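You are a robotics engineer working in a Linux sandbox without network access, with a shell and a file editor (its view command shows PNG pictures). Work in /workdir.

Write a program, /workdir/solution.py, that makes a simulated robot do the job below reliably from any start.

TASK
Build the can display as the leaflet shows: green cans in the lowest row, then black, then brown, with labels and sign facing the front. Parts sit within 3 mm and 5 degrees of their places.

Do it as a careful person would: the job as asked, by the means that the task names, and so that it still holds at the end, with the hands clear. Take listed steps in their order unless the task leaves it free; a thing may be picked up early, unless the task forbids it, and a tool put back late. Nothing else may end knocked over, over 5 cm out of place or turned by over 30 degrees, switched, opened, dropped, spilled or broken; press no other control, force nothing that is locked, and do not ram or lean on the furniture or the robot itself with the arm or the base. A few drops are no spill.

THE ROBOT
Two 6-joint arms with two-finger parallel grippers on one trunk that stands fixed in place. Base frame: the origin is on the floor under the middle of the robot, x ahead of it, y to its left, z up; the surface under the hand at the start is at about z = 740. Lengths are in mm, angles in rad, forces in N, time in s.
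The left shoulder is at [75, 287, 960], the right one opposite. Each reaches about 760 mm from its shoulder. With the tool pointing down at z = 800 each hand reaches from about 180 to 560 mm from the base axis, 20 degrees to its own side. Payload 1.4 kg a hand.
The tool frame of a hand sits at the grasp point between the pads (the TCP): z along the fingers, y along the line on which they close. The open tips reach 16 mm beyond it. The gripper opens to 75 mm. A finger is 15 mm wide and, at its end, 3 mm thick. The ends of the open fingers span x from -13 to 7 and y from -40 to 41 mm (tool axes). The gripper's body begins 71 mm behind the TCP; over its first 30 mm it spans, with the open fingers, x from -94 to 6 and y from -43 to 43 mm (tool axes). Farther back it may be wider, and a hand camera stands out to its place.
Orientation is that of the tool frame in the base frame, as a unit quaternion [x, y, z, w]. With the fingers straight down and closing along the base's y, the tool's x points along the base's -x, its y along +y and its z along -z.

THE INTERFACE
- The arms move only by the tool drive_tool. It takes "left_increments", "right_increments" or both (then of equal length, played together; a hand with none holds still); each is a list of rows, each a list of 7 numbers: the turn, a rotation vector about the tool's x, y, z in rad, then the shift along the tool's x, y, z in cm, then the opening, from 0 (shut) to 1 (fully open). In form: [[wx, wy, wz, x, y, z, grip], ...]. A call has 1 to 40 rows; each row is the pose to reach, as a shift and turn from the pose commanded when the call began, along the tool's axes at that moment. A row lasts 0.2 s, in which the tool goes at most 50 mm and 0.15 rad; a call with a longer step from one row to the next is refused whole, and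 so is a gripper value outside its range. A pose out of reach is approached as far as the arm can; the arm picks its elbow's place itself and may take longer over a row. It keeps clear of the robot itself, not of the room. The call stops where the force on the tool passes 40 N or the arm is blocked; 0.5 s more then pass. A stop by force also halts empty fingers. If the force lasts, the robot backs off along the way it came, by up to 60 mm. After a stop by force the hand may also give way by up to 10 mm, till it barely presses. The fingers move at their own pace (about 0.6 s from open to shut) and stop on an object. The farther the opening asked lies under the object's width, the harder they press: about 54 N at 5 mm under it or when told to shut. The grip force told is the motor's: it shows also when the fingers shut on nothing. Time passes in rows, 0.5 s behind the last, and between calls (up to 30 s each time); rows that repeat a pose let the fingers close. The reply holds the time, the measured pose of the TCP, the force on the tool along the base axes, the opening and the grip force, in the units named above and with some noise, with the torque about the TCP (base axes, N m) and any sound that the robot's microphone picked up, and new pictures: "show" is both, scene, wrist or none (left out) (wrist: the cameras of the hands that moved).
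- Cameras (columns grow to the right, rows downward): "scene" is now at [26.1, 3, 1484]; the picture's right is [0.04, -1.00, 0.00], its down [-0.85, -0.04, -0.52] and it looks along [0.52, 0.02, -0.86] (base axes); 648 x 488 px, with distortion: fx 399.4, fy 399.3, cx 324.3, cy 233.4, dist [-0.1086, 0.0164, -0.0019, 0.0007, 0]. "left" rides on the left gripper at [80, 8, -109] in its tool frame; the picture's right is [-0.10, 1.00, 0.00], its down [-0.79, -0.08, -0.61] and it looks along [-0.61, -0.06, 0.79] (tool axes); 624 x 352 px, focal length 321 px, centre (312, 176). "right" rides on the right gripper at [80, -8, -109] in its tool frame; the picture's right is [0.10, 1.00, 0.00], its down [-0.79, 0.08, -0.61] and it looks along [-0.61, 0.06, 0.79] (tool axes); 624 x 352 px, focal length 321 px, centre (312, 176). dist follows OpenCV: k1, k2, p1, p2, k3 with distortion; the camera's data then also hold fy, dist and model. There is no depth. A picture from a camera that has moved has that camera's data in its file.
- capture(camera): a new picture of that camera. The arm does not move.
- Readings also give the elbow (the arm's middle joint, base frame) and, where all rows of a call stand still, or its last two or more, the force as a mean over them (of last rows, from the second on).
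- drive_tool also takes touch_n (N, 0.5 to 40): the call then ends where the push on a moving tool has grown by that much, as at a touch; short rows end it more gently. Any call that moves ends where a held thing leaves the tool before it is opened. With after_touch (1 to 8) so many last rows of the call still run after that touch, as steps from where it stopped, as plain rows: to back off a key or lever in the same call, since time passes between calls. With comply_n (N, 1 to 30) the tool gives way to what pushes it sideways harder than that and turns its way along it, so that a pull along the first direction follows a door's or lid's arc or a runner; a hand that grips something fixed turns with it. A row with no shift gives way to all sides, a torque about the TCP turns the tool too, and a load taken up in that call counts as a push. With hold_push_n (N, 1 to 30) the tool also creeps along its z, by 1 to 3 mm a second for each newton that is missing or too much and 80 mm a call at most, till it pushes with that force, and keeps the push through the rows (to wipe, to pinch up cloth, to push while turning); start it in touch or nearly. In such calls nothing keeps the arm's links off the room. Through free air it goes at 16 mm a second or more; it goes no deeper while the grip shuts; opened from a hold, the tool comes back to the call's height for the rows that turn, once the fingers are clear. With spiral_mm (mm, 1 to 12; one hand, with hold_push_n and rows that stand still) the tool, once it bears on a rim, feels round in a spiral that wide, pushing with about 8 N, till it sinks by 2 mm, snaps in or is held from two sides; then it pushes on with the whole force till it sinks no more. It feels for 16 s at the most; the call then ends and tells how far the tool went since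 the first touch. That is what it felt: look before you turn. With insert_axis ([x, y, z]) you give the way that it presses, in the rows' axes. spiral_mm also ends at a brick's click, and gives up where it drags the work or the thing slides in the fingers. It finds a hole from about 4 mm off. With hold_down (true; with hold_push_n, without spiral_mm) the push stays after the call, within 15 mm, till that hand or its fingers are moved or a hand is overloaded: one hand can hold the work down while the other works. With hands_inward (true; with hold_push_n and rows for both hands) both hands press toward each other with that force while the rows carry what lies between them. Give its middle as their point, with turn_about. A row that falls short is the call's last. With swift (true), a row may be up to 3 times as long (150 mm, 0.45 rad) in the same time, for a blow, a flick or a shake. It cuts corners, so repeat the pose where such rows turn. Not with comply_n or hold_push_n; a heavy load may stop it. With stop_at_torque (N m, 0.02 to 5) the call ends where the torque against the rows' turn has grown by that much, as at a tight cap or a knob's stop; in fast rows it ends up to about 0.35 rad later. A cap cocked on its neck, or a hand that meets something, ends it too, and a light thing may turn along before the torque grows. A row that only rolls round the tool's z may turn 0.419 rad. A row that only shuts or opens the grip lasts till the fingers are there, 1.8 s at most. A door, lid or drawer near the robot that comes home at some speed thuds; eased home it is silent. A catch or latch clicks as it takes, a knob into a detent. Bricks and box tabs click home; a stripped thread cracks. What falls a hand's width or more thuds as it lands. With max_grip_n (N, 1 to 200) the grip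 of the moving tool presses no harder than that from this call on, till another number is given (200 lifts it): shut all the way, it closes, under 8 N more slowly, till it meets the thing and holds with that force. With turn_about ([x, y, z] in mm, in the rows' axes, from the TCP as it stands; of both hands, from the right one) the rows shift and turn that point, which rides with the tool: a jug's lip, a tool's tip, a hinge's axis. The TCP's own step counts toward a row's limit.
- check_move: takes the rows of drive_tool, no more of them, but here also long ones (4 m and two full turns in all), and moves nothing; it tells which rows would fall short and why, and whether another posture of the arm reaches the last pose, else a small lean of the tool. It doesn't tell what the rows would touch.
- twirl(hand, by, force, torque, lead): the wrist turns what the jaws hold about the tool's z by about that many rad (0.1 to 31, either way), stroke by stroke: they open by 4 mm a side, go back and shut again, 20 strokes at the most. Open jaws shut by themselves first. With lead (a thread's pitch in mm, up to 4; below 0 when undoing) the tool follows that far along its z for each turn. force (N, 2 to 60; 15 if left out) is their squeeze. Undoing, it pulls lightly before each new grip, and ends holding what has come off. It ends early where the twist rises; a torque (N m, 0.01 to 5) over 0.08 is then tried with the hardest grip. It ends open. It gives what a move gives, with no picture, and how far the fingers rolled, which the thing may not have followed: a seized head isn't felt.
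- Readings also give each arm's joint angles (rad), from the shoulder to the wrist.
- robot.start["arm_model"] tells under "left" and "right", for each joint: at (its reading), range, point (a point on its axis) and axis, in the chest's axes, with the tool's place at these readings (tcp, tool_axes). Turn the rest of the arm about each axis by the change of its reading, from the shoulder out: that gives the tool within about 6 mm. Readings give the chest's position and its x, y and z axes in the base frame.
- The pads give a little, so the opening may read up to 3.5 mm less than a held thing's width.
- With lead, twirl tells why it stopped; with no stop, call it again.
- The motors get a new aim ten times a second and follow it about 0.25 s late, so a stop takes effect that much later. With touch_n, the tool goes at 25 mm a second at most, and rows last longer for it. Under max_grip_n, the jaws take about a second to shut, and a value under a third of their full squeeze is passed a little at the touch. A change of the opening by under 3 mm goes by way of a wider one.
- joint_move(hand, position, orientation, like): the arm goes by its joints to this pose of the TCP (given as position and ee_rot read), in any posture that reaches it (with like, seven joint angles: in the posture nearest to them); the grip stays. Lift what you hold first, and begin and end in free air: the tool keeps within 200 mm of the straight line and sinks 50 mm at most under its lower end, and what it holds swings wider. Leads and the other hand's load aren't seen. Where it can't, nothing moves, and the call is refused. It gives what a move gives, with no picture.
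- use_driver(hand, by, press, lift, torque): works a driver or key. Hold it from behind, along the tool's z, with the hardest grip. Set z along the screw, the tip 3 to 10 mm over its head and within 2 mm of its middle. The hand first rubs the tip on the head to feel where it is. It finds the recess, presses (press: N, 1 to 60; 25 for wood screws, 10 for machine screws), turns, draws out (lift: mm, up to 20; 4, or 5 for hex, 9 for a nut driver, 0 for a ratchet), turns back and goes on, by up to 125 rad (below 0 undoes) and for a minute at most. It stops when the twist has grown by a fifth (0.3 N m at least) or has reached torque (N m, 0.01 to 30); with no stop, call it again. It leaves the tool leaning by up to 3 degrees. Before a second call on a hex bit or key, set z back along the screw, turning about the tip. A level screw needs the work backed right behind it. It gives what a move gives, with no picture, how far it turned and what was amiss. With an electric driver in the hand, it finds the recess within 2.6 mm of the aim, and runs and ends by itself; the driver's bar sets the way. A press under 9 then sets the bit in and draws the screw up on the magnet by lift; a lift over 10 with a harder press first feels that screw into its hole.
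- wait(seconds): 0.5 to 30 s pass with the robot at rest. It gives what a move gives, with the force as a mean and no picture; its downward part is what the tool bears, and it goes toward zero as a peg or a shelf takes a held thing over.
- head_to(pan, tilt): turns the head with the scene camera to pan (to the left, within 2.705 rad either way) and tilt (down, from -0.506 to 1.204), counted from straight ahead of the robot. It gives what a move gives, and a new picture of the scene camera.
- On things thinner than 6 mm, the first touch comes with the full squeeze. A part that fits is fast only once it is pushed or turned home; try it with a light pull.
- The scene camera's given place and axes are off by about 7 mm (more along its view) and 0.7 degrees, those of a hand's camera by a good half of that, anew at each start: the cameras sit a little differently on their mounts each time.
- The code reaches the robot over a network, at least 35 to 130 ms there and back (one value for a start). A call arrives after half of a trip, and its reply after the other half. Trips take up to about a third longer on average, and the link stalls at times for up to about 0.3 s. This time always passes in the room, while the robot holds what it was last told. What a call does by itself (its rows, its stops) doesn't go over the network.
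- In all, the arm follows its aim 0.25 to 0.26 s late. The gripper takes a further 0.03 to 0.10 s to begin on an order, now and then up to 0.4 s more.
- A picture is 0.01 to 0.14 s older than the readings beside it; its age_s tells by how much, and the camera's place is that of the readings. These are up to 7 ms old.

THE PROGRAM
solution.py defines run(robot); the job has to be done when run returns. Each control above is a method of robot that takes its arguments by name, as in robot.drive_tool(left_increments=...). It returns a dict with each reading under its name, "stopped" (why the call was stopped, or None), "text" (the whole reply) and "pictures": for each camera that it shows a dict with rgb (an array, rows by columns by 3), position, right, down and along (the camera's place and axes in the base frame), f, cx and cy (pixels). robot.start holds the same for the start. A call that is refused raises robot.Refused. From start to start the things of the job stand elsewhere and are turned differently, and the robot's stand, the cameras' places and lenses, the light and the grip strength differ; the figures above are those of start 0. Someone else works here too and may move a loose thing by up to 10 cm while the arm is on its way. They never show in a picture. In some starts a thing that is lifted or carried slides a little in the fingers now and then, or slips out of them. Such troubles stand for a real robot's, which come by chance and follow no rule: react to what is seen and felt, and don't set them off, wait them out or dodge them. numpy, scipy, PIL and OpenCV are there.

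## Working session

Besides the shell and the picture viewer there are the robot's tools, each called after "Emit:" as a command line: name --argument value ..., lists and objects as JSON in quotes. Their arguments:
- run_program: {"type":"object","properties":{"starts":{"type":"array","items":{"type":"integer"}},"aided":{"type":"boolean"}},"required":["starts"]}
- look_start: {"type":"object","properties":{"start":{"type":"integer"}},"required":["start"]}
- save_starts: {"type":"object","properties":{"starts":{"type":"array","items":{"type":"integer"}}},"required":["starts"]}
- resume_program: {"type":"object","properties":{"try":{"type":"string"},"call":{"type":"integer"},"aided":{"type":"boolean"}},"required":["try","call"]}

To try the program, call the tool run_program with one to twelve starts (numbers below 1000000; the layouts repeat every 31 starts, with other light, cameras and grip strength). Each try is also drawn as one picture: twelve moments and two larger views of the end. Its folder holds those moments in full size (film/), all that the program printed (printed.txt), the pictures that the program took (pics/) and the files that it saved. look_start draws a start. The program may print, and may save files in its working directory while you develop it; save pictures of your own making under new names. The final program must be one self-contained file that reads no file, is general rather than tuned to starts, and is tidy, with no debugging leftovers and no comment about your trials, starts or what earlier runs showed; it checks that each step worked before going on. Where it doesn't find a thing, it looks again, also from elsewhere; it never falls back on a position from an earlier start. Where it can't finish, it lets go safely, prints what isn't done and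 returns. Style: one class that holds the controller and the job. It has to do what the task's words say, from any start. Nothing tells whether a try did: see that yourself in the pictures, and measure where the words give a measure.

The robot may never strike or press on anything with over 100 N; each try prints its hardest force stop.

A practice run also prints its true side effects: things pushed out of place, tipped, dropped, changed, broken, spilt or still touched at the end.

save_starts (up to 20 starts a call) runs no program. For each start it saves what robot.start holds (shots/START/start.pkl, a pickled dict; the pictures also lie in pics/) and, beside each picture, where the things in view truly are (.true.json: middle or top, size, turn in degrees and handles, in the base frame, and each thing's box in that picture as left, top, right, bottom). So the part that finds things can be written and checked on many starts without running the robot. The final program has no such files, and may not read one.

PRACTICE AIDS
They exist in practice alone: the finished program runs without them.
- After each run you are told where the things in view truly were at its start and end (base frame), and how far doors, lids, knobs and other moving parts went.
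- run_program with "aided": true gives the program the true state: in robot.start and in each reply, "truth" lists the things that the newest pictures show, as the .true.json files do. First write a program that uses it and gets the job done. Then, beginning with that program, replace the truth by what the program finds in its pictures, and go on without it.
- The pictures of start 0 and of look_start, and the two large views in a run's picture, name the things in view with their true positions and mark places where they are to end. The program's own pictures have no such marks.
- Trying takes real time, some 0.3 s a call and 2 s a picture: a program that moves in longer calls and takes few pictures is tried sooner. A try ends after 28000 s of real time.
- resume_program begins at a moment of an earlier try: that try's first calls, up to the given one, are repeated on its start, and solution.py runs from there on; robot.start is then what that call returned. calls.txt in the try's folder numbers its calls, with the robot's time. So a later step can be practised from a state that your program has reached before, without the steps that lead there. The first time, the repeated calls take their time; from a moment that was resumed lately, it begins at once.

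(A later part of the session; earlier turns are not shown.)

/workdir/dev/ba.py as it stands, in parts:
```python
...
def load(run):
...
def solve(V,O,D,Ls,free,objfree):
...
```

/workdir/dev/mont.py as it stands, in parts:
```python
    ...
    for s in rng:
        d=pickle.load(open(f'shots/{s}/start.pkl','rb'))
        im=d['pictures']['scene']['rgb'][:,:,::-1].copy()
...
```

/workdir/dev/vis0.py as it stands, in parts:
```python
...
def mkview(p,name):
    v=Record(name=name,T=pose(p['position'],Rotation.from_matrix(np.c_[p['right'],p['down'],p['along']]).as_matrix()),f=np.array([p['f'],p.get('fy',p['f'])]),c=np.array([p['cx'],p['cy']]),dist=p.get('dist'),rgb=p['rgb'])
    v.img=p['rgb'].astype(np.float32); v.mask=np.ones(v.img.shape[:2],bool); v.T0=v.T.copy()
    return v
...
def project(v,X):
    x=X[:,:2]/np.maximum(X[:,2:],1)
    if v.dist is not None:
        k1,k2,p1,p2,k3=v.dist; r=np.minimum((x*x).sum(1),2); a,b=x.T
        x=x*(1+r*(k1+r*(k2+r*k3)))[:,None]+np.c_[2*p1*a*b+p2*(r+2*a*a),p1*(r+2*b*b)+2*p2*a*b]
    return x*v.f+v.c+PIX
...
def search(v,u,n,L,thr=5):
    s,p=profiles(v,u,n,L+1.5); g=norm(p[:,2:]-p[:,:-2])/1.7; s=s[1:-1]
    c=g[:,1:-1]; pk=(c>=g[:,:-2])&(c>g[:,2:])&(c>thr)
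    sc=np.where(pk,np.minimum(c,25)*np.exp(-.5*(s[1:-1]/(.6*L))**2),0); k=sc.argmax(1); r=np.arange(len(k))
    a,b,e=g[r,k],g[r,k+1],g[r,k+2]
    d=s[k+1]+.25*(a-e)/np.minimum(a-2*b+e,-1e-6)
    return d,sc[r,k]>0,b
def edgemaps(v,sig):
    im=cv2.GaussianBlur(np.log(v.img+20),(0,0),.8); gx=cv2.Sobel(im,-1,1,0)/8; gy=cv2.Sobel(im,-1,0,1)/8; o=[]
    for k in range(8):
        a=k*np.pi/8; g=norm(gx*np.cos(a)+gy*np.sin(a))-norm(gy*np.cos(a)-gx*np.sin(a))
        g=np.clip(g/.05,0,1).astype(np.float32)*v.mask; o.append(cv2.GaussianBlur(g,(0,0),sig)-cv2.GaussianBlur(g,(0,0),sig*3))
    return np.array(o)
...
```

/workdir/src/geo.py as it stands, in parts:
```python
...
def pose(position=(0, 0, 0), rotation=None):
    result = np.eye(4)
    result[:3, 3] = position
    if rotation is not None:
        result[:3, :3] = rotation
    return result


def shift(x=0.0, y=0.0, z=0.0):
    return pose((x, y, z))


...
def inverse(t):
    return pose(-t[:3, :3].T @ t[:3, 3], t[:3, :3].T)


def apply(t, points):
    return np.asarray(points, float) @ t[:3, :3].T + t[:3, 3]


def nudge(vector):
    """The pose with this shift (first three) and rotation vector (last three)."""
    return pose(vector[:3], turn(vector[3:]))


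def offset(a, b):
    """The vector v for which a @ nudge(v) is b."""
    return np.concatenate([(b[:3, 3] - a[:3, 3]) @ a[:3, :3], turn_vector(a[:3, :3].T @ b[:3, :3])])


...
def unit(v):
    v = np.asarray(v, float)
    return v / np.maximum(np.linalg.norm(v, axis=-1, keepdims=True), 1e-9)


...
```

```bash
cd /workdir/dev/im; python3 - <<'E'
import cv2,numpy as np
def c(f,x0,y0,x1,y1,s):
    im=cv2.imread(f); im=(255*(im/255.)**.6).astype(np.uint8)[y0:y1,x0:x1]
    im=cv2.resize(im,None,fx=s,fy=s,interpolation=cv2.INTER_CUBIC)
    for x in range(x0,x1,20): cv2.putText(im,str(x),(int((x-x0)*s),12),0,.4,(0,255,255),1); cv2.line(im,(int((x-x0+.5)*s),14),(int((x-x0+.5)*s),22),(0,255,255))
    for y in range(y0,y1,20): cv2.putText(im,str(y),(10,int((y-y0)*s)+4),0,.4,(0,255,255),1); cv2.line(im,(0,int((y-y0+.5)*s)),(8,int((y-y0+.5)*s)),(0,255,255))
    return im
cv2.imwrite('../a.png',np.vstack([c('003_left.png',40,100,620,352,3),c('073_right.png',20,100,600,352,3)]))
E
```

```text
(no output)
```

View /workdir/dev/a.png

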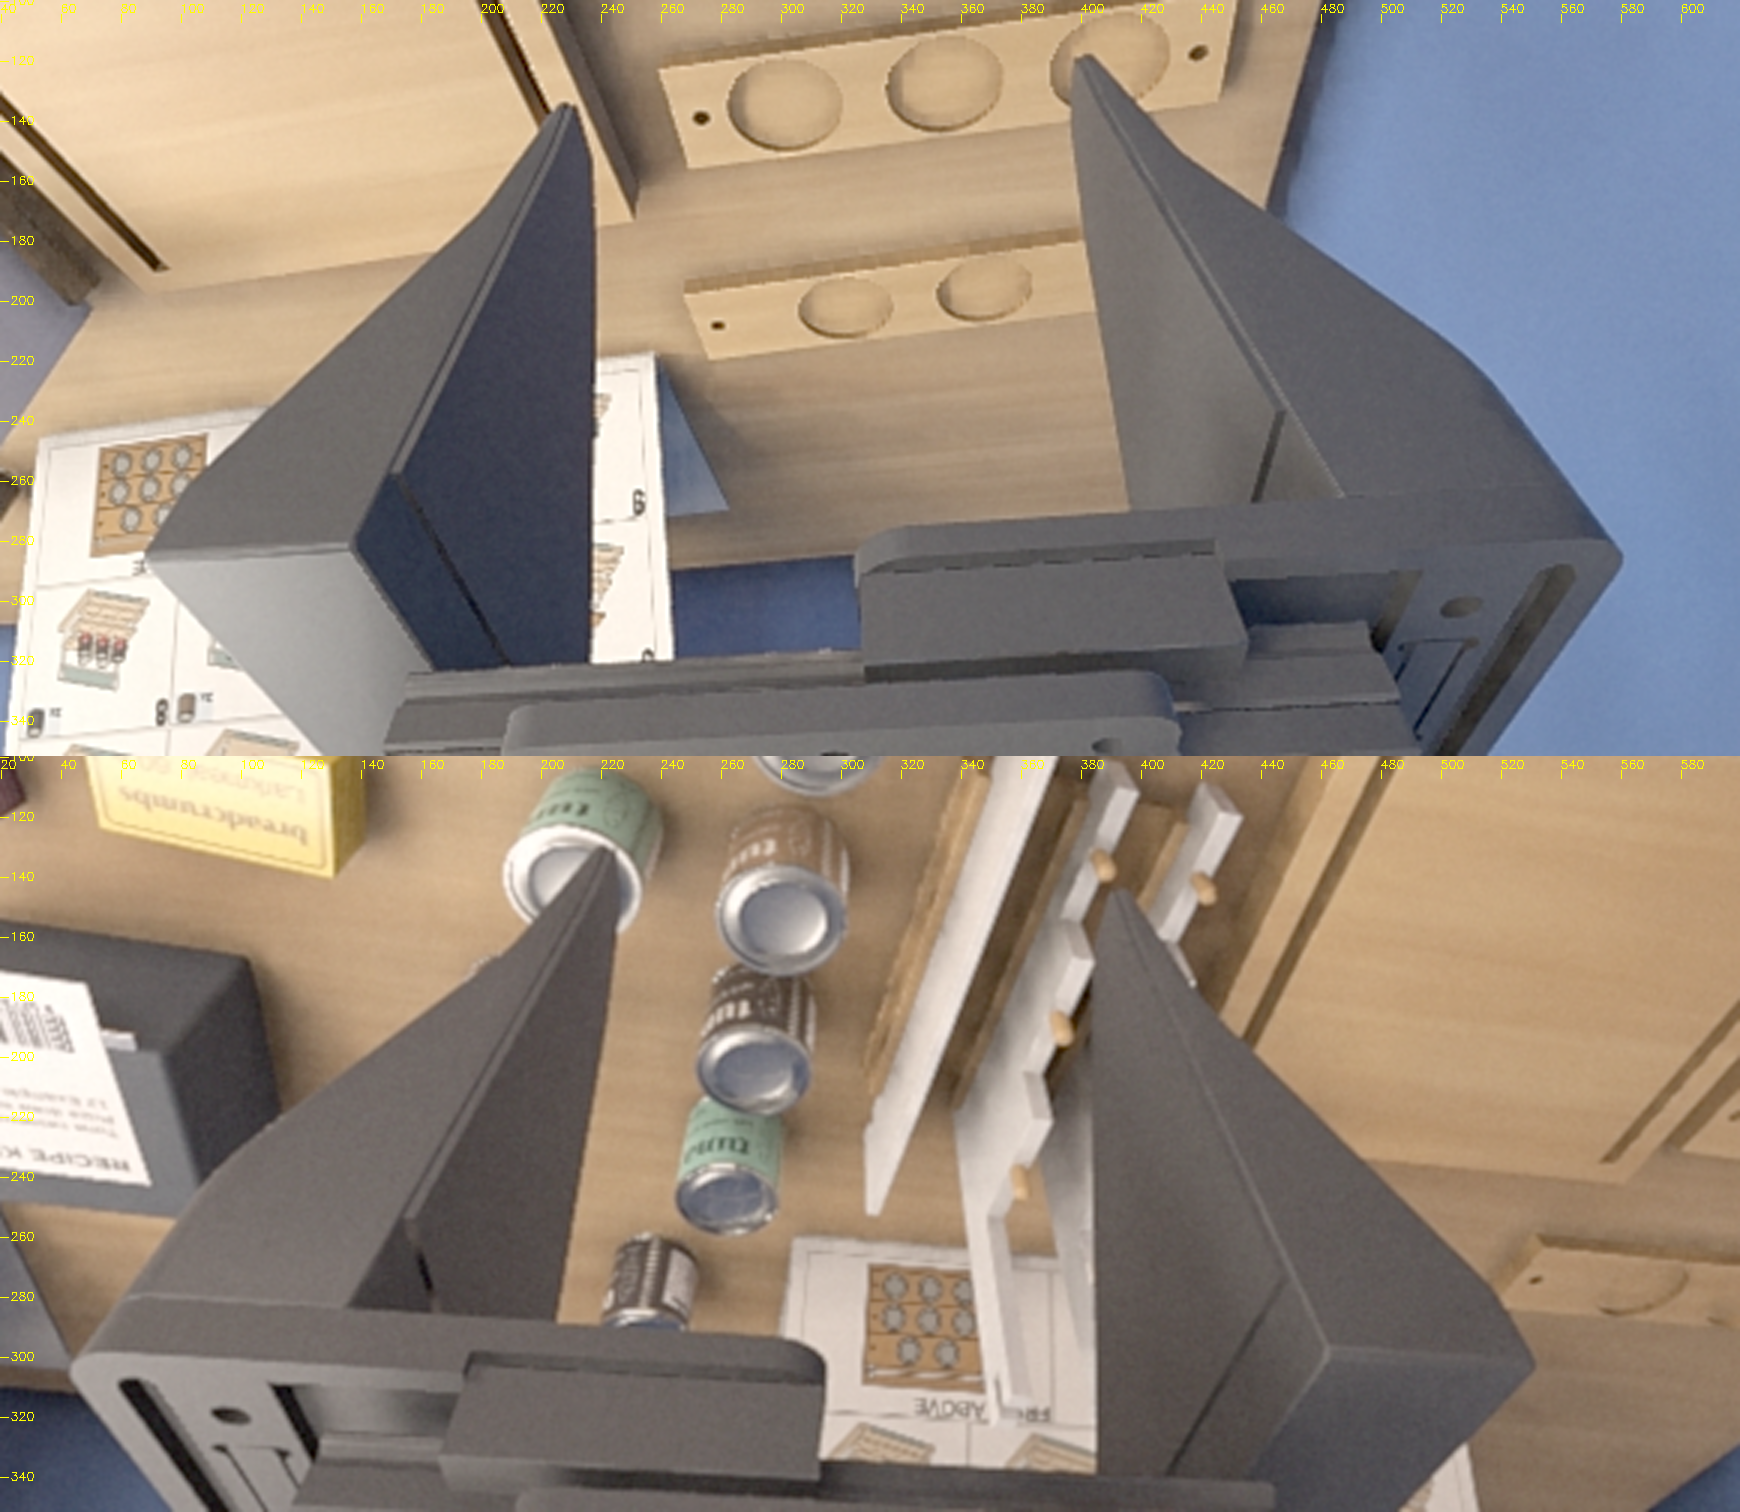

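```bash
cd /workdir; cat > dev/fing.py <<'E'
from ba2 import *
est={('007_start15','left'):[-2.16,5.1,-.39,-.06,.05,.22],('007_start15','right'):[2.4,-.2,-1.9,-.08,-.33,-.35],('007_start46','left'):[-2,2.6,-3.9,.7,0,.19],('007_start46','right'):[-.3,3.4,.3,.1,-.44,-.38]}
VV={}
for run in ('007_start15','007_start46'):
    L=pickle.load(open(f'runs/{run}/log.pkl','rb'))
    for i,e in enumerate(L):
        if e['kind']=='cap' and e['h']!='scene' and (i in (3,5,7,9,11,73,75,77,79,95)):
            h=e['h']; v=mkview(e['r']['pictures'][h],h); r=e['last']
            Tt=pose(r[h+'_position'],Rotation.from_quat(r[h+'_ee_rot']).as_matrix()); v.M0=inverse(Tt)@v.T0; v.w=r[h+'_grip_width']
            VV.setdefault((run,h),[]).append(v)
for k,vs in VV.items():
    M=vs[0].M0@nudge(np.mean([offset(vs[0].M0,v.M0) for v in vs],0)); print(k,M[:3].round(4).tolist(),[v.w for v in vs],vs[0].f)
    for v in vs: v.M0=M; v.T=M@nudge(np.array(est[k])*[1,1,1,RAD,RAD,RAD]); v.T0=v.T.copy()
v=VV['007_start15','left'][0]
def ray(u): return v.T[:3,:3]@np.r_[(np.array(u)+.5-v.c)/v.f,1]
def ony(u,y): d=ray(u); return v.T[:3,3]+d*(y-v.T[1,3])/d[1]
for u in [(398,119),(396.5,139),(415,268),(467,237),(457,267)]: print(u,ony(u,37.5))
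for u in [(229,134),(236.5,151),(236,321),(174,257),(209,321),(158,281)]: print(u,ony(u,-37.5))
def tri(u1,u2):
    # mirror points of the two fingers
    d1,d2=ray(u1),ray(u2)*[1,-1,1]; o1=v.T[:3,3]; o2=o1*[1,-1,1]
    t=np.linalg.lstsq(np.c_[d1,-d2],o2-o1,rcond=None)[0]; return o1+d1*t[0],o2+d2*t[1]
for a,b in [((403,118),(225,136)),((398,119),(229,134)),((396.5,139),(236.5,151)),((431,151),(199,173)),((530,219),(105,259)),((467,237),(174,257)),((560,262),(88,285))]: print(a,tri(a,b))
pickle.dump(VV,open('dev/fv.pkl','wb'))
E
python3 dev/fing.py
```

```text
('007_start15', 'left') [[-0.0957, -0.7878, -0.6085, 81.5027], [0.9954, -0.0741, -0.0606, 6.8669], [0.0027, -0.6115, 0.7912, -109.9111]] [75.0, 53.0, 25.9, 0.0, 0.0] [320.8 320.8]
('007_start15', 'right') [[0.0958, -0.7871, -0.6093, 80.3174], [0.9954, 0.0762, 0.0581, -7.7832], [0.0007, -0.6121, 0.7908, -109.5671]] [75.0, 53.0, 25.9, 0.0, 0.0] [320.8 320.8]
('007_start46', 'left') [[-0.0981, -0.7867, -0.6094, 79.3129], [0.9952, -0.0778, -0.0597, 7.8748], [-0.0004, -0.6124, 0.7906, -110.1679]] [75.0, 53.0, 26.0, 0.0, 0.0] [320.8 320.8]
('007_start46', 'right') [[0.0966, -0.7868, -0.6096, 79.9309], [0.9953, 0.075, 0.0609, -7.198], [-0.0022, -0.6126, 0.7904, -109.3083]] [75.0, 53.0, 26.0, 0.0, 0.0] [320.8 320.8]
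(398, 119) [ 3.78 37.5  20.6 ]
(396.5, 139) [-7.11 37.5  20.64]
(415, 268) [-42.5   37.5  -28.16]
(467, 237) [ 12.26  37.5  -58.64]
(457, 267) [ -0.87  37.5  -58.1 ]
(229, 134) [ 11.86 -37.5    5.8 ]
(236.5, 151) [  1.02 -37.5    9.01]
(236, 321) [-41.96 -37.5  -48.14]
(174, 257) [ 14.47 -37.5  -60.81]
(209, 321) [-16.81 -37.5  -61.36]
(158, 281) [ 16.72 -37.5  -69.41]
(403, 118) (array([ 31.08,  26.82, -28.38]), array([ 30.44,  26.76, -28.72]))
(398, 119) (array([ 31.42,  25.15, -29.33]), array([ 31.36,  25.15, -29.36]))
(396.5, 139) (array([ 20.28,  26.83, -22.52]), array([ 20.68,  26.8 , -22.26]))
(431, 151) (array([ 31.79,  29.31, -47.42]), array([ 31.11,  29.23, -47.87]))
(530, 219) (array([ 39.97,  33.81, -79.05]), array([ 38.57,  33.41, -80.25]))
(467, 237) (array([ 22.31,  32.43, -67.01]), array([ 22.17,  32.42, -67.18]))
(560, 262) (array([ 31.27,  40.23, -80.85]), array([ 31.71,  40.15, -80.12]))
```

```bash
cd /workdir; cat > dev/fing2.py <<'E'
from ba2 import *
VV=pickle.load(open('dev/fv.pkl','rb')); keys=list(VV)
for vs in VV.values():
    for v in vs: v.img=(np.log(v.rgb.astype(np.float32)+20)*100)
# B tip inner, C bend inner, D inner root, A tip outer, F, G, H outer
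P=np.array([[7.5,0,13.5],[-3,0,15],[-40,1,-35],[7.5,2.5,13.5],[10,5,-15],[17,17,-60],[18,22,-70]],float); P0=P.copy()
ED=[(0,1),(1,2),(3,4),(4,5),(5,6),(0,3)]
def pts(P,w,s):
    Q=(P+[0,w/2,0])*[1,s,1]; o=[];d=[]
    for (a,b),n in zip(ED,(6,20,12,20,4,1)):
        t=(np.arange(n)+1)/(n+1); o.append(Q[a]+np.outer(t,Q[b]-Q[a])); d.append(np.tile(unit(Q[b]-Q[a]),(n,1)))
    return np.vstack(o),np.vstack(d)
# start from hand-picked corners in the first picture
v=VV[keys[0]][0]; up=[(398,119),(396.5,139),(415,268),(403,118),(431,151),(530,219),(560,258)]; um=[(229,134),(236.5,151),(236,305),(225,136),(199,173),(105,259),(88,285)]
def f(x):
    T=v.M0@nudge(np.r_[x[:3],0,0,0]); Q=x[3:].reshape(-1,3)+[0,37.5,0]
    return np.r_[(project(v,apply(inverse(T),Q))-up).ravel(),(project(v,apply(inverse(T),Q*[1,-1,1]))-um).ravel(),x[:3]/3,(x[3:].reshape(-1,3)-P0).ravel()/15,x[4]*3]
x=least_squares(f,np.r_[0,0,0,P.ravel()]).x; print(x[:3],x[3:].reshape(-1,3)); P=x[3:].reshape(-1,3)
X=np.zeros((4,6)); X[0,:3]=x[:3]
for k,key in enumerate(keys):
    v=VV[key][0]; maps=edgemaps(Record(img=v.rgb.astype(np.float32),mask=v.mask),1.5); best=[]
    Q=[pts(P,75,s) for s in (1,-1)]; q=np.vstack([a for a,b in Q]); dq=np.vstack([b for a,b in Q])
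    for a in np.arange(-8,8.1,.5):
      for b in np.arange(-8,8.1,.5):
        for c in np.arange(-8,8.1,1):
            I=inverse(v.M0@shift(a,b,c)); u=project(v,apply(I,q)); t=project(v,apply(I,q+dq))-u
            kk=np.round(np.arctan2(t[:,0],-t[:,1])/np.pi*8).astype(int)%8; u=np.clip(np.round(u).astype(int),0,[623,351])
            best.append((maps[kk,u[:,1],u[:,0]].mean(),a,b,c))
    print(max(best)); X[k,:3]=max(best)[1:]
for Lr in (5,4,3,3,2,2,2):
    obs=[]
    for k,key in enumerate(keys):
        for v in VV[key]:
            for s in (1,-1):
                q,dq=pts(P,v.w,s); I=inverse(v.M0@nudge(X[k])); u=project(v,apply(I,q)); t=unit(project(v,apply(I,q+dq))-u); n=np.c_[-t[:,1],t[:,0]]
                d,ok,st=search(v,u,n,Lr,10); ok&=u[:,1]<258
                if v.w<20: ok[:26]=False
                obs.append((k,v,s,u+n*d[:,None],n,ok))
    Pc=P.copy()
    def f(x):
        XX=x[:24].reshape(4,6); PP=x[24:].reshape(-1,3)
        return np.concatenate([((project(v,apply(inverse(v.M0@nudge(XX[k])),pts(PP,v.w,s)[0]))-u)*n).sum(1)[ok]/.4 for k,v,s,u,n,ok in obs]+[(XX/[3,3,3,.004,.004,.004]).ravel()*2,(PP-Pc).ravel()/2,[(PP[1,2]-15.5)*10]])
    s=least_squares(f,np.r_[X.ravel(),P.ravel()],loss='cauchy',x_scale=np.r_[np.tile([1,1,1,.005,.005,.005],4),np.ones(21)],max_nfev=15); X=s.x[:24].reshape(4,6); P=s.x[24:].reshape(-1,3); print(np.median(np.abs(s.fun))*.4)
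print(P); print(X*[1,1,1,57,57,57])
ims=[]
for k,key in enumerate(keys[:2]):
    for v in VV[key][0:4:3]+VV[key][1:2]:
        im=cv2.resize(v.rgb[:,:,::-1],None,fx=2,fy=2)
        for s in (1,-1):
            for p in project(v,apply(inverse(v.M0@nudge(X[k])),pts(P,v.w,s)[0])): cv2.circle(im,tuple(np.round(((p+.5)*2-.5)*16).astype(int)),16,(255,0,255),-1,cv2.LINE_AA,4)
        ims.append(im[200:600,130:1130])
cv2.imwrite('dev/a.png',np.hstack([np.vstack(ims[:3]),np.vstack(ims[3:])]))
E
python3 dev/fing2.py
```

```text
[-0.28  0.88 -0.63] [[ 12.05  -0.02  14.26]
 [ -1.93   1.39  21.04]
 [-40.34   1.24 -31.23]
 [ 11.72   2.07  14.38]
 [ 12.07   6.14 -12.9 ]
 [ 21.06  14.92 -58.24]
 [  9.33  25.15 -59.37]]
(np.float32(0.30236068), np.float64(-1.0), np.float64(2.5), np.float64(-3.0))
(np.float32(0.2766692), np.float64(3.0), np.float64(-3.5), np.float64(-4.0))
(np.float32(0.28917173), np.float64(-2.0), np.float64(-4.0), np.float64(-5.0))
(np.float32(0.282357), np.float64(0.0), np.float64(-1.5), np.float64(-1.0))
0.3437849463843241
0.30621869661324697
0.28456947679840816
0.27627357958494086
0.2426716166857864
0.2381841516136376
0.23373527063938157
[[ 10.39   0.4   19.21]
 [ -5.53  -0.06  15.5 ]
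 [-42.66   1.56 -29.21]
 [ 10.25   3.11   4.31]
 [ 10.76   6.23 -14.03]
 [ 11.25  21.08 -50.21]
 [  6.35  24.81 -58.24]]
[[-1.36  2.36  0.82 -0.3   0.32  0.42]
 [ 3.39 -2.53 -0.99  0.01 -0.41 -0.3 ]
 [-2.87 -1.19 -3.72  0.64  0.5   0.08]
 [ 0.74  0.22  1.23  0.26 -0.42 -0.1 ]]
```

View /workdir/dev/a.png

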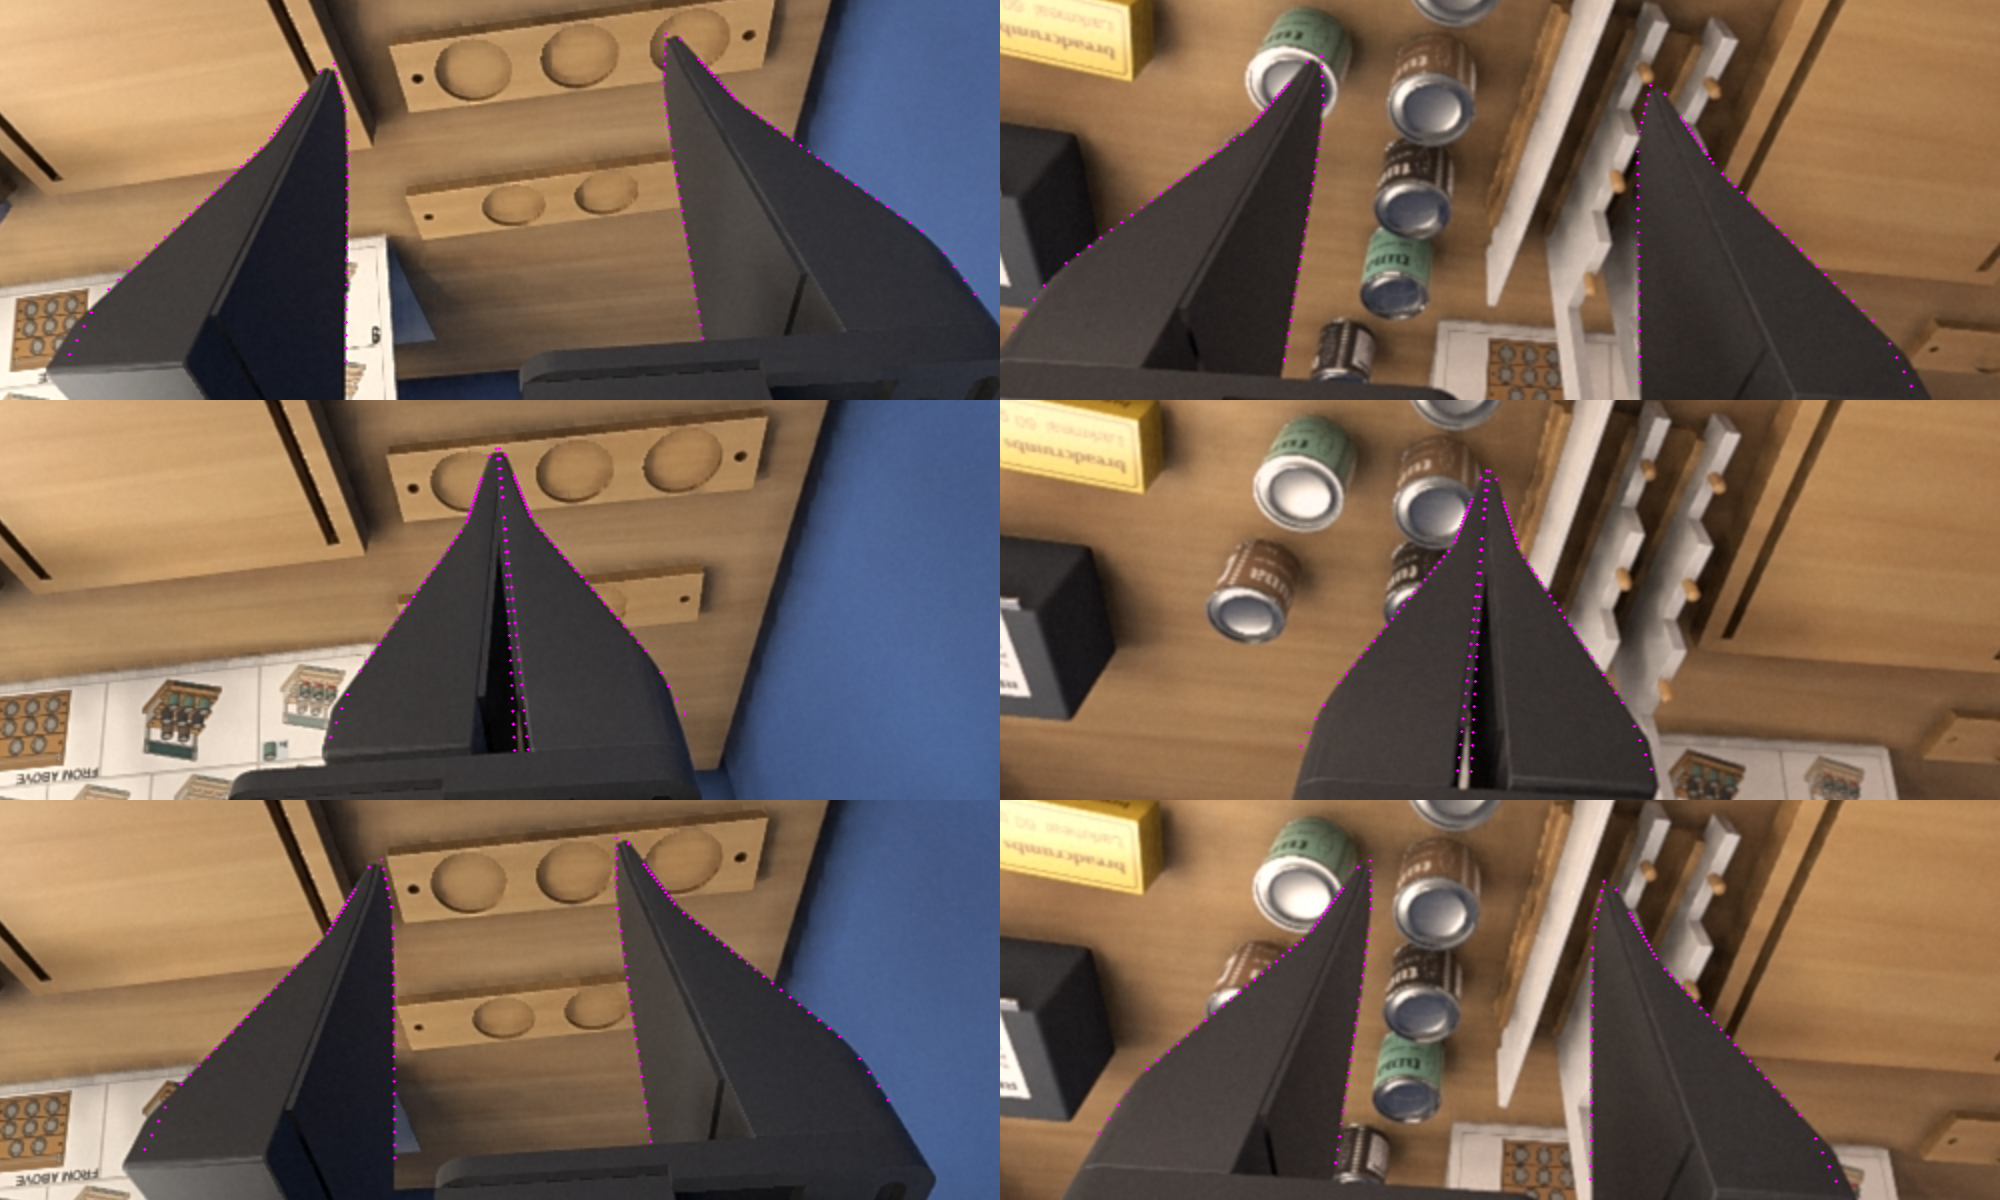

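```bash
cd /workdir; cat > dev/fing3.py <<'E'
from ba2 import *
from scipy.sparse import lil_matrix
VV=pickle.load(open('dev/fv.pkl','rb'))
for s in range(31):
    r=pickle.load(open(f'shots/{s}/start.pkl','rb'))
    for h in ('left','right'):
        v=mkview(r['pictures'][h],h); Tt=pose(r[h+'_position'],Rotation.from_quat(r[h+'_ee_rot']).as_matrix()); v.M0=inverse(Tt)@v.T0; v.w=r[h+'_grip_width']; VV[s,h]=[v]
keys=list(VV); K=len(keys)
for vs in VV.values():
    for v in vs: v.img=np.sqrt(v.rgb.astype(np.float32)+10)*25
P=np.array([[9,0,15.5],[-5.5,0,15.5],[-43,1.5,-30],[9,2.2,15.5],[10.7,6.2,-14],[11.2,21,-50]],float)
ED=[(0,1),(1,2),(3,4),(4,5),(0,3)]; NN=(4,20,12,20,1)
def pts(P,w,s):
    Q=(P+[0,w/2,0])*[1,s,1]; o=[];d=[]
    for (a,b),n in zip(ED,NN):
        t=(np.arange(n)+1)/(n+1); o.append(Q[a]+np.outer(t,Q[b]-Q[a])); d.append(np.tile(unit(Q[b]-Q[a]),(n,1)))
    return np.vstack(o),np.vstack(d)
X=np.zeros((K,6))
G=np.array([[a,b,c] for a in np.arange(-9,9.1,.5) for b in np.arange(-9,9.1,.5) for c in np.arange(-9,9.1,1)])
for k,key in enumerate(keys):
    v=VV[key][0]; maps=edgemaps(Record(img=v.rgb.astype(np.float32),mask=v.mask),1.5)
    Q=[pts(P,75,s) for s in (1,-1)]; q=np.vstack([a for a,b in Q]); dq=np.vstack([b for a,b in Q])
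    I=inverse(v.M0); Y=apply(I,q); t=project(v,apply(I,q+dq))-project(v,Y); kk=np.round(np.arctan2(t[:,0],-t[:,1])/np.pi*8).astype(int)%8
    u=np.clip(np.round(project(v,(Y[None]-G[:,None]).reshape(-1,3))).astype(int),0,[623,351]).reshape(len(G),-1,2)
    X[k,:3]=G[maps[kk,u[...,1],u[...,0]].mean(1).argmax()]
SX=np.array([2.5,2.5,2.5,.005,.005,.005])
for Lr in (5,4,3,3,2,2,2,2,2,2):
    n=6*K+18; H=np.zeros((n,n)); b=np.zeros(n); R=[]
    for k,key in enumerate(keys):
        for v in VV[key]:
            for s in (1,-1):
                q,dq=pts(P,v.w,s); T=v.M0@nudge(X[k]); I=inverse(T); u=project(v,apply(I,q)); t=unit(project(v,apply(I,q+dq))-u); nn=np.c_[-t[:,1],t[:,0]]
                d,ok,st=search(v,u,nn,Lr,8); ok&=u[:,1]<258
                if v.w<20: ok[:24]=False
                J=[((project(v,apply(inverse(v.M0@nudge(X[k]+e*1e-5)),q))-u)*nn).sum(1)/1e-5 for e in np.eye(6)]+[((project(v,apply(I,pts(P+e.reshape(-1,3)*1e-4,v.w,s)[0]))-u)*nn).sum(1)/1e-4 for e in np.eye(18)]
                J=np.array(J).T[ok]; d=d[ok]; w=1/(1+(d/(.15*Lr+.2))**2)/.6**2; idx=list(range(6*k,6*k+6))+list(range(6*K,n))
                H[np.ix_(idx,idx)]+=J.T@(J*w[:,None]); b[idx]+=J.T@(w*d); R.append(d)
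        sl=slice(6*k,6*k+6); H[sl,sl]+=np.diag(1/SX**2); b[sl]-=X[k]/SX**2
    W=np.ones((6,3))*.3; W[[0,1,2,3,5],2]=1e6; H[6*K:,6*K:]+=np.diag(W.ravel())
    x=np.linalg.solve(H,b); X+=x[:6*K].reshape(-1,6); P+=x[6*K:].reshape(-1,3); print(np.median(np.abs(np.concatenate(R))))
print(P); Y=X*[1,1,1,57,57,57]; print(Y[:4]); print(Y[4::2].mean(0),Y[5::2].mean(0),Y.std(0),np.abs(Y).max(0))
print(np.sqrt(np.diag(np.linalg.inv(H[24:30,24:30])))*[1,1,1,57,57,57])
E
python3 dev/fing3.py
```

```text
0.5196447232738137
0.2102731168270111
0.17677274346351624
0.1723221093416214
0.16966620087623596
0.16778121888637543
0.16315198689699173
0.16223423182964325
0.1634526252746582
0.1625833660364151
[[  5.05  -0.15  15.5 ]
 [ -5.58  -0.15  15.5 ]
 [-42.78   1.   -30.  ]
 [  8.49   1.29  15.5 ]
 [  8.98   6.21 -13.82]
 [  9.31  20.96 -50.  ]]
[[-0.89  4.54  1.57  0.06  0.18  0.45]
 [ 3.09 -0.61 -0.27  0.2  -0.34 -0.31]
 [-2.43  0.68 -3.    0.83  0.38  0.15]
 [ 0.33  2.13  1.86  0.43 -0.31 -0.14]]
[-0.73 -1.86  1.48 -0.    0.12  0.14] [ 0.37 -0.11  0.98  0.04 -0.06 -0.08] [2.47 2.84 4.32 0.23 0.18 0.23] [ 6.37  7.46 10.89  0.83  0.43  0.54]
[0.52 0.21 0.18 0.11 0.19 0.1 ]
```

```bash
cd /workdir; ls; ls dev src runs; cat src/geo.py; cat dev/kin.py
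```

```text
dev
pics
runs
shots
solution.py
src
start0
dev:
a.png
a1.py
a2.py
a3.py
a4.py
a5.py
a6.py
ba.py
ba2.py
ba_007_start15.pkl
ba_007_start46.pkl
dump.py
fing.py
fing2.py
fing3.py
fv.pkl
im
kin.py
lib0.py
m0.png
m1.png
m2.png
m3.png
mont.py
show.py
t1.py
t2.py
t3.py
vis0.py

runs:
002_start1
004_start15
005_start15
005_start9
006_start15
006_start46
007_start15
007_start46
008_start15
009_start15

src:
geo.py
import cv2
import numpy as np
from types import SimpleNamespace as Record
from scipy.spatial.transform import Rotation

RAD = np.pi / 180
EX, EY, EZ = np.eye(3)


# ---------------------------------------------------------------- poses (4 x 4, mm and rad)

def turn(vector):
    return cv2.Rodrigues(np.array(vector, float))[0]


def turn_vector(matrix):
    m = matrix
    v = np.array([m[2, 1] - m[1, 2], m[0, 2] - m[2, 0], m[1, 0] - m[0, 1]]) / 2
    sine, cosine = np.linalg.norm(v), (m[0, 0] + m[1, 1] + m[2, 2] - 1) / 2
    if cosine < -0.9:
        return Rotation.from_matrix(m[:3, :3]).as_rotvec()
    return v if sine < 1e-9 else v * np.arctan2(sine, cosine) / sine


def pose(position=(0, 0, 0), rotation=None):
    result = np.eye(4)
    result[:3, 3] = position
    if rotation is not None:
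        result[:3, :3] = rotation
    return result


def shift(x=0.0, y=0.0, z=0.0):
    return pose((x, y, z))


def spin(axis, angle):
    return pose(rotation=turn(axis * angle))


def flat(x, y, z, yaw):
    return pose((x, y, z), turn(EZ * yaw))


def inverse(t):
    return pose(-t[:3, :3].T @ t[:3, 3], t[:3, :3].T)


def apply(t, points):
    return np.asarray(points, float) @ t[:3, :3].T + t[:3, 3]


def nudge(vector):
    """The pose with this shift (first three) and rotation vector (last three)."""
    return pose(vector[:3], turn(vector[3:]))


def offset(a, b):
    """The vector v for which a @ nudge(v) is b."""
    return np.concatenate([(b[:3, 3] - a[:3, 3]) @ a[:3, :3], turn_vector(a[:3, :3].T @ b[:3, :3])])


def blend(a, b, share):
    return a @ nudge(offset(a, b) * share)


def yaw_of(t):
    return np.arctan2(t[1, 0] - t[0, 1], t[0, 0] + t[1, 1])


def tilt_of(t):
    return np.arccos(np.clip(t[2, 2], -1, 1))


def wrap(angle, period=2 * np.pi):
    return (angle + period / 2) % period - period / 2


def unit(v):
    v = np.asarray(v, float)
    return v / np.maximum(np.linalg.norm(v, axis=-1, keepdims=True), 1e-9)


def norm(v):
    return np.linalg.norm(v, axis=-1)
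import numpy as np
from scipy.spatial.transform import Rotation as Rot
def rv(v): return Rot.from_rotvec(v).as_matrix()
def Rz(a): return rv([0,0,a])
def Ry(a): return rv([0,a,0])
def Rx(a): return rv([a,0,0])
DOWN=np.diag([-1.,1,-1])
class Arm:
    def __init__(s,start,hand):
        m=start['arm_model'][hand]; idx=[0,1,3,4,5,6]
        c=np.array(start['chest position'])
        s.q0=np.array(m['at'])[idx]; s.rng=np.array(m['range'])[idx]
        s.pt=np.array(m['point'])[idx]+c; s.ax=np.array(m['axis'])[idx]; s.ax/=np.linalg.norm(s.ax,axis=1)[:,None]
        s.p0=np.array(m['tcp'])+c; s.R0=Rot.from_matrix(np.array(m['tool_axes']).T).as_matrix()
    def fk(s,q,full=False):
        R=np.eye(3); t=np.zeros(3); P=[];A=[]
        for i in range(6):
            P.append(R@s.pt[i]+t); A.append(R@s.ax[i])
            r=rv(s.ax[i]*(q[i]-s.q0[i])); t=R@(s.pt[i]-r@s.pt[i])+t; R=R@r
        if full: return R@s.p0+t,R@s.R0,np.array(P),np.array(A)
        return R@s.p0+t,R@s.R0
    def ik(s,p,R,q=None,n=60):
        q=(s.q0 if q is None else q).copy()
        for _ in range(n):
            p1,R1,P,A=s.fk(q,True)
            e=np.r_[p-p1,200*Rot.from_matrix(R@R1.T).as_rotvec()]
            if np.abs(e).max()<.05: break
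            J=np.vstack([np.cross(A,p1-P).T,200*A.T])
            d=np.linalg.solve(J.T@J+20*np.eye(6),J.T@e); d*=min(1,.4/np.abs(d).max())
            q=np.clip(q+d,s.rng[:,0],s.rng[:,1])
        return q,np.abs(e).max()
```

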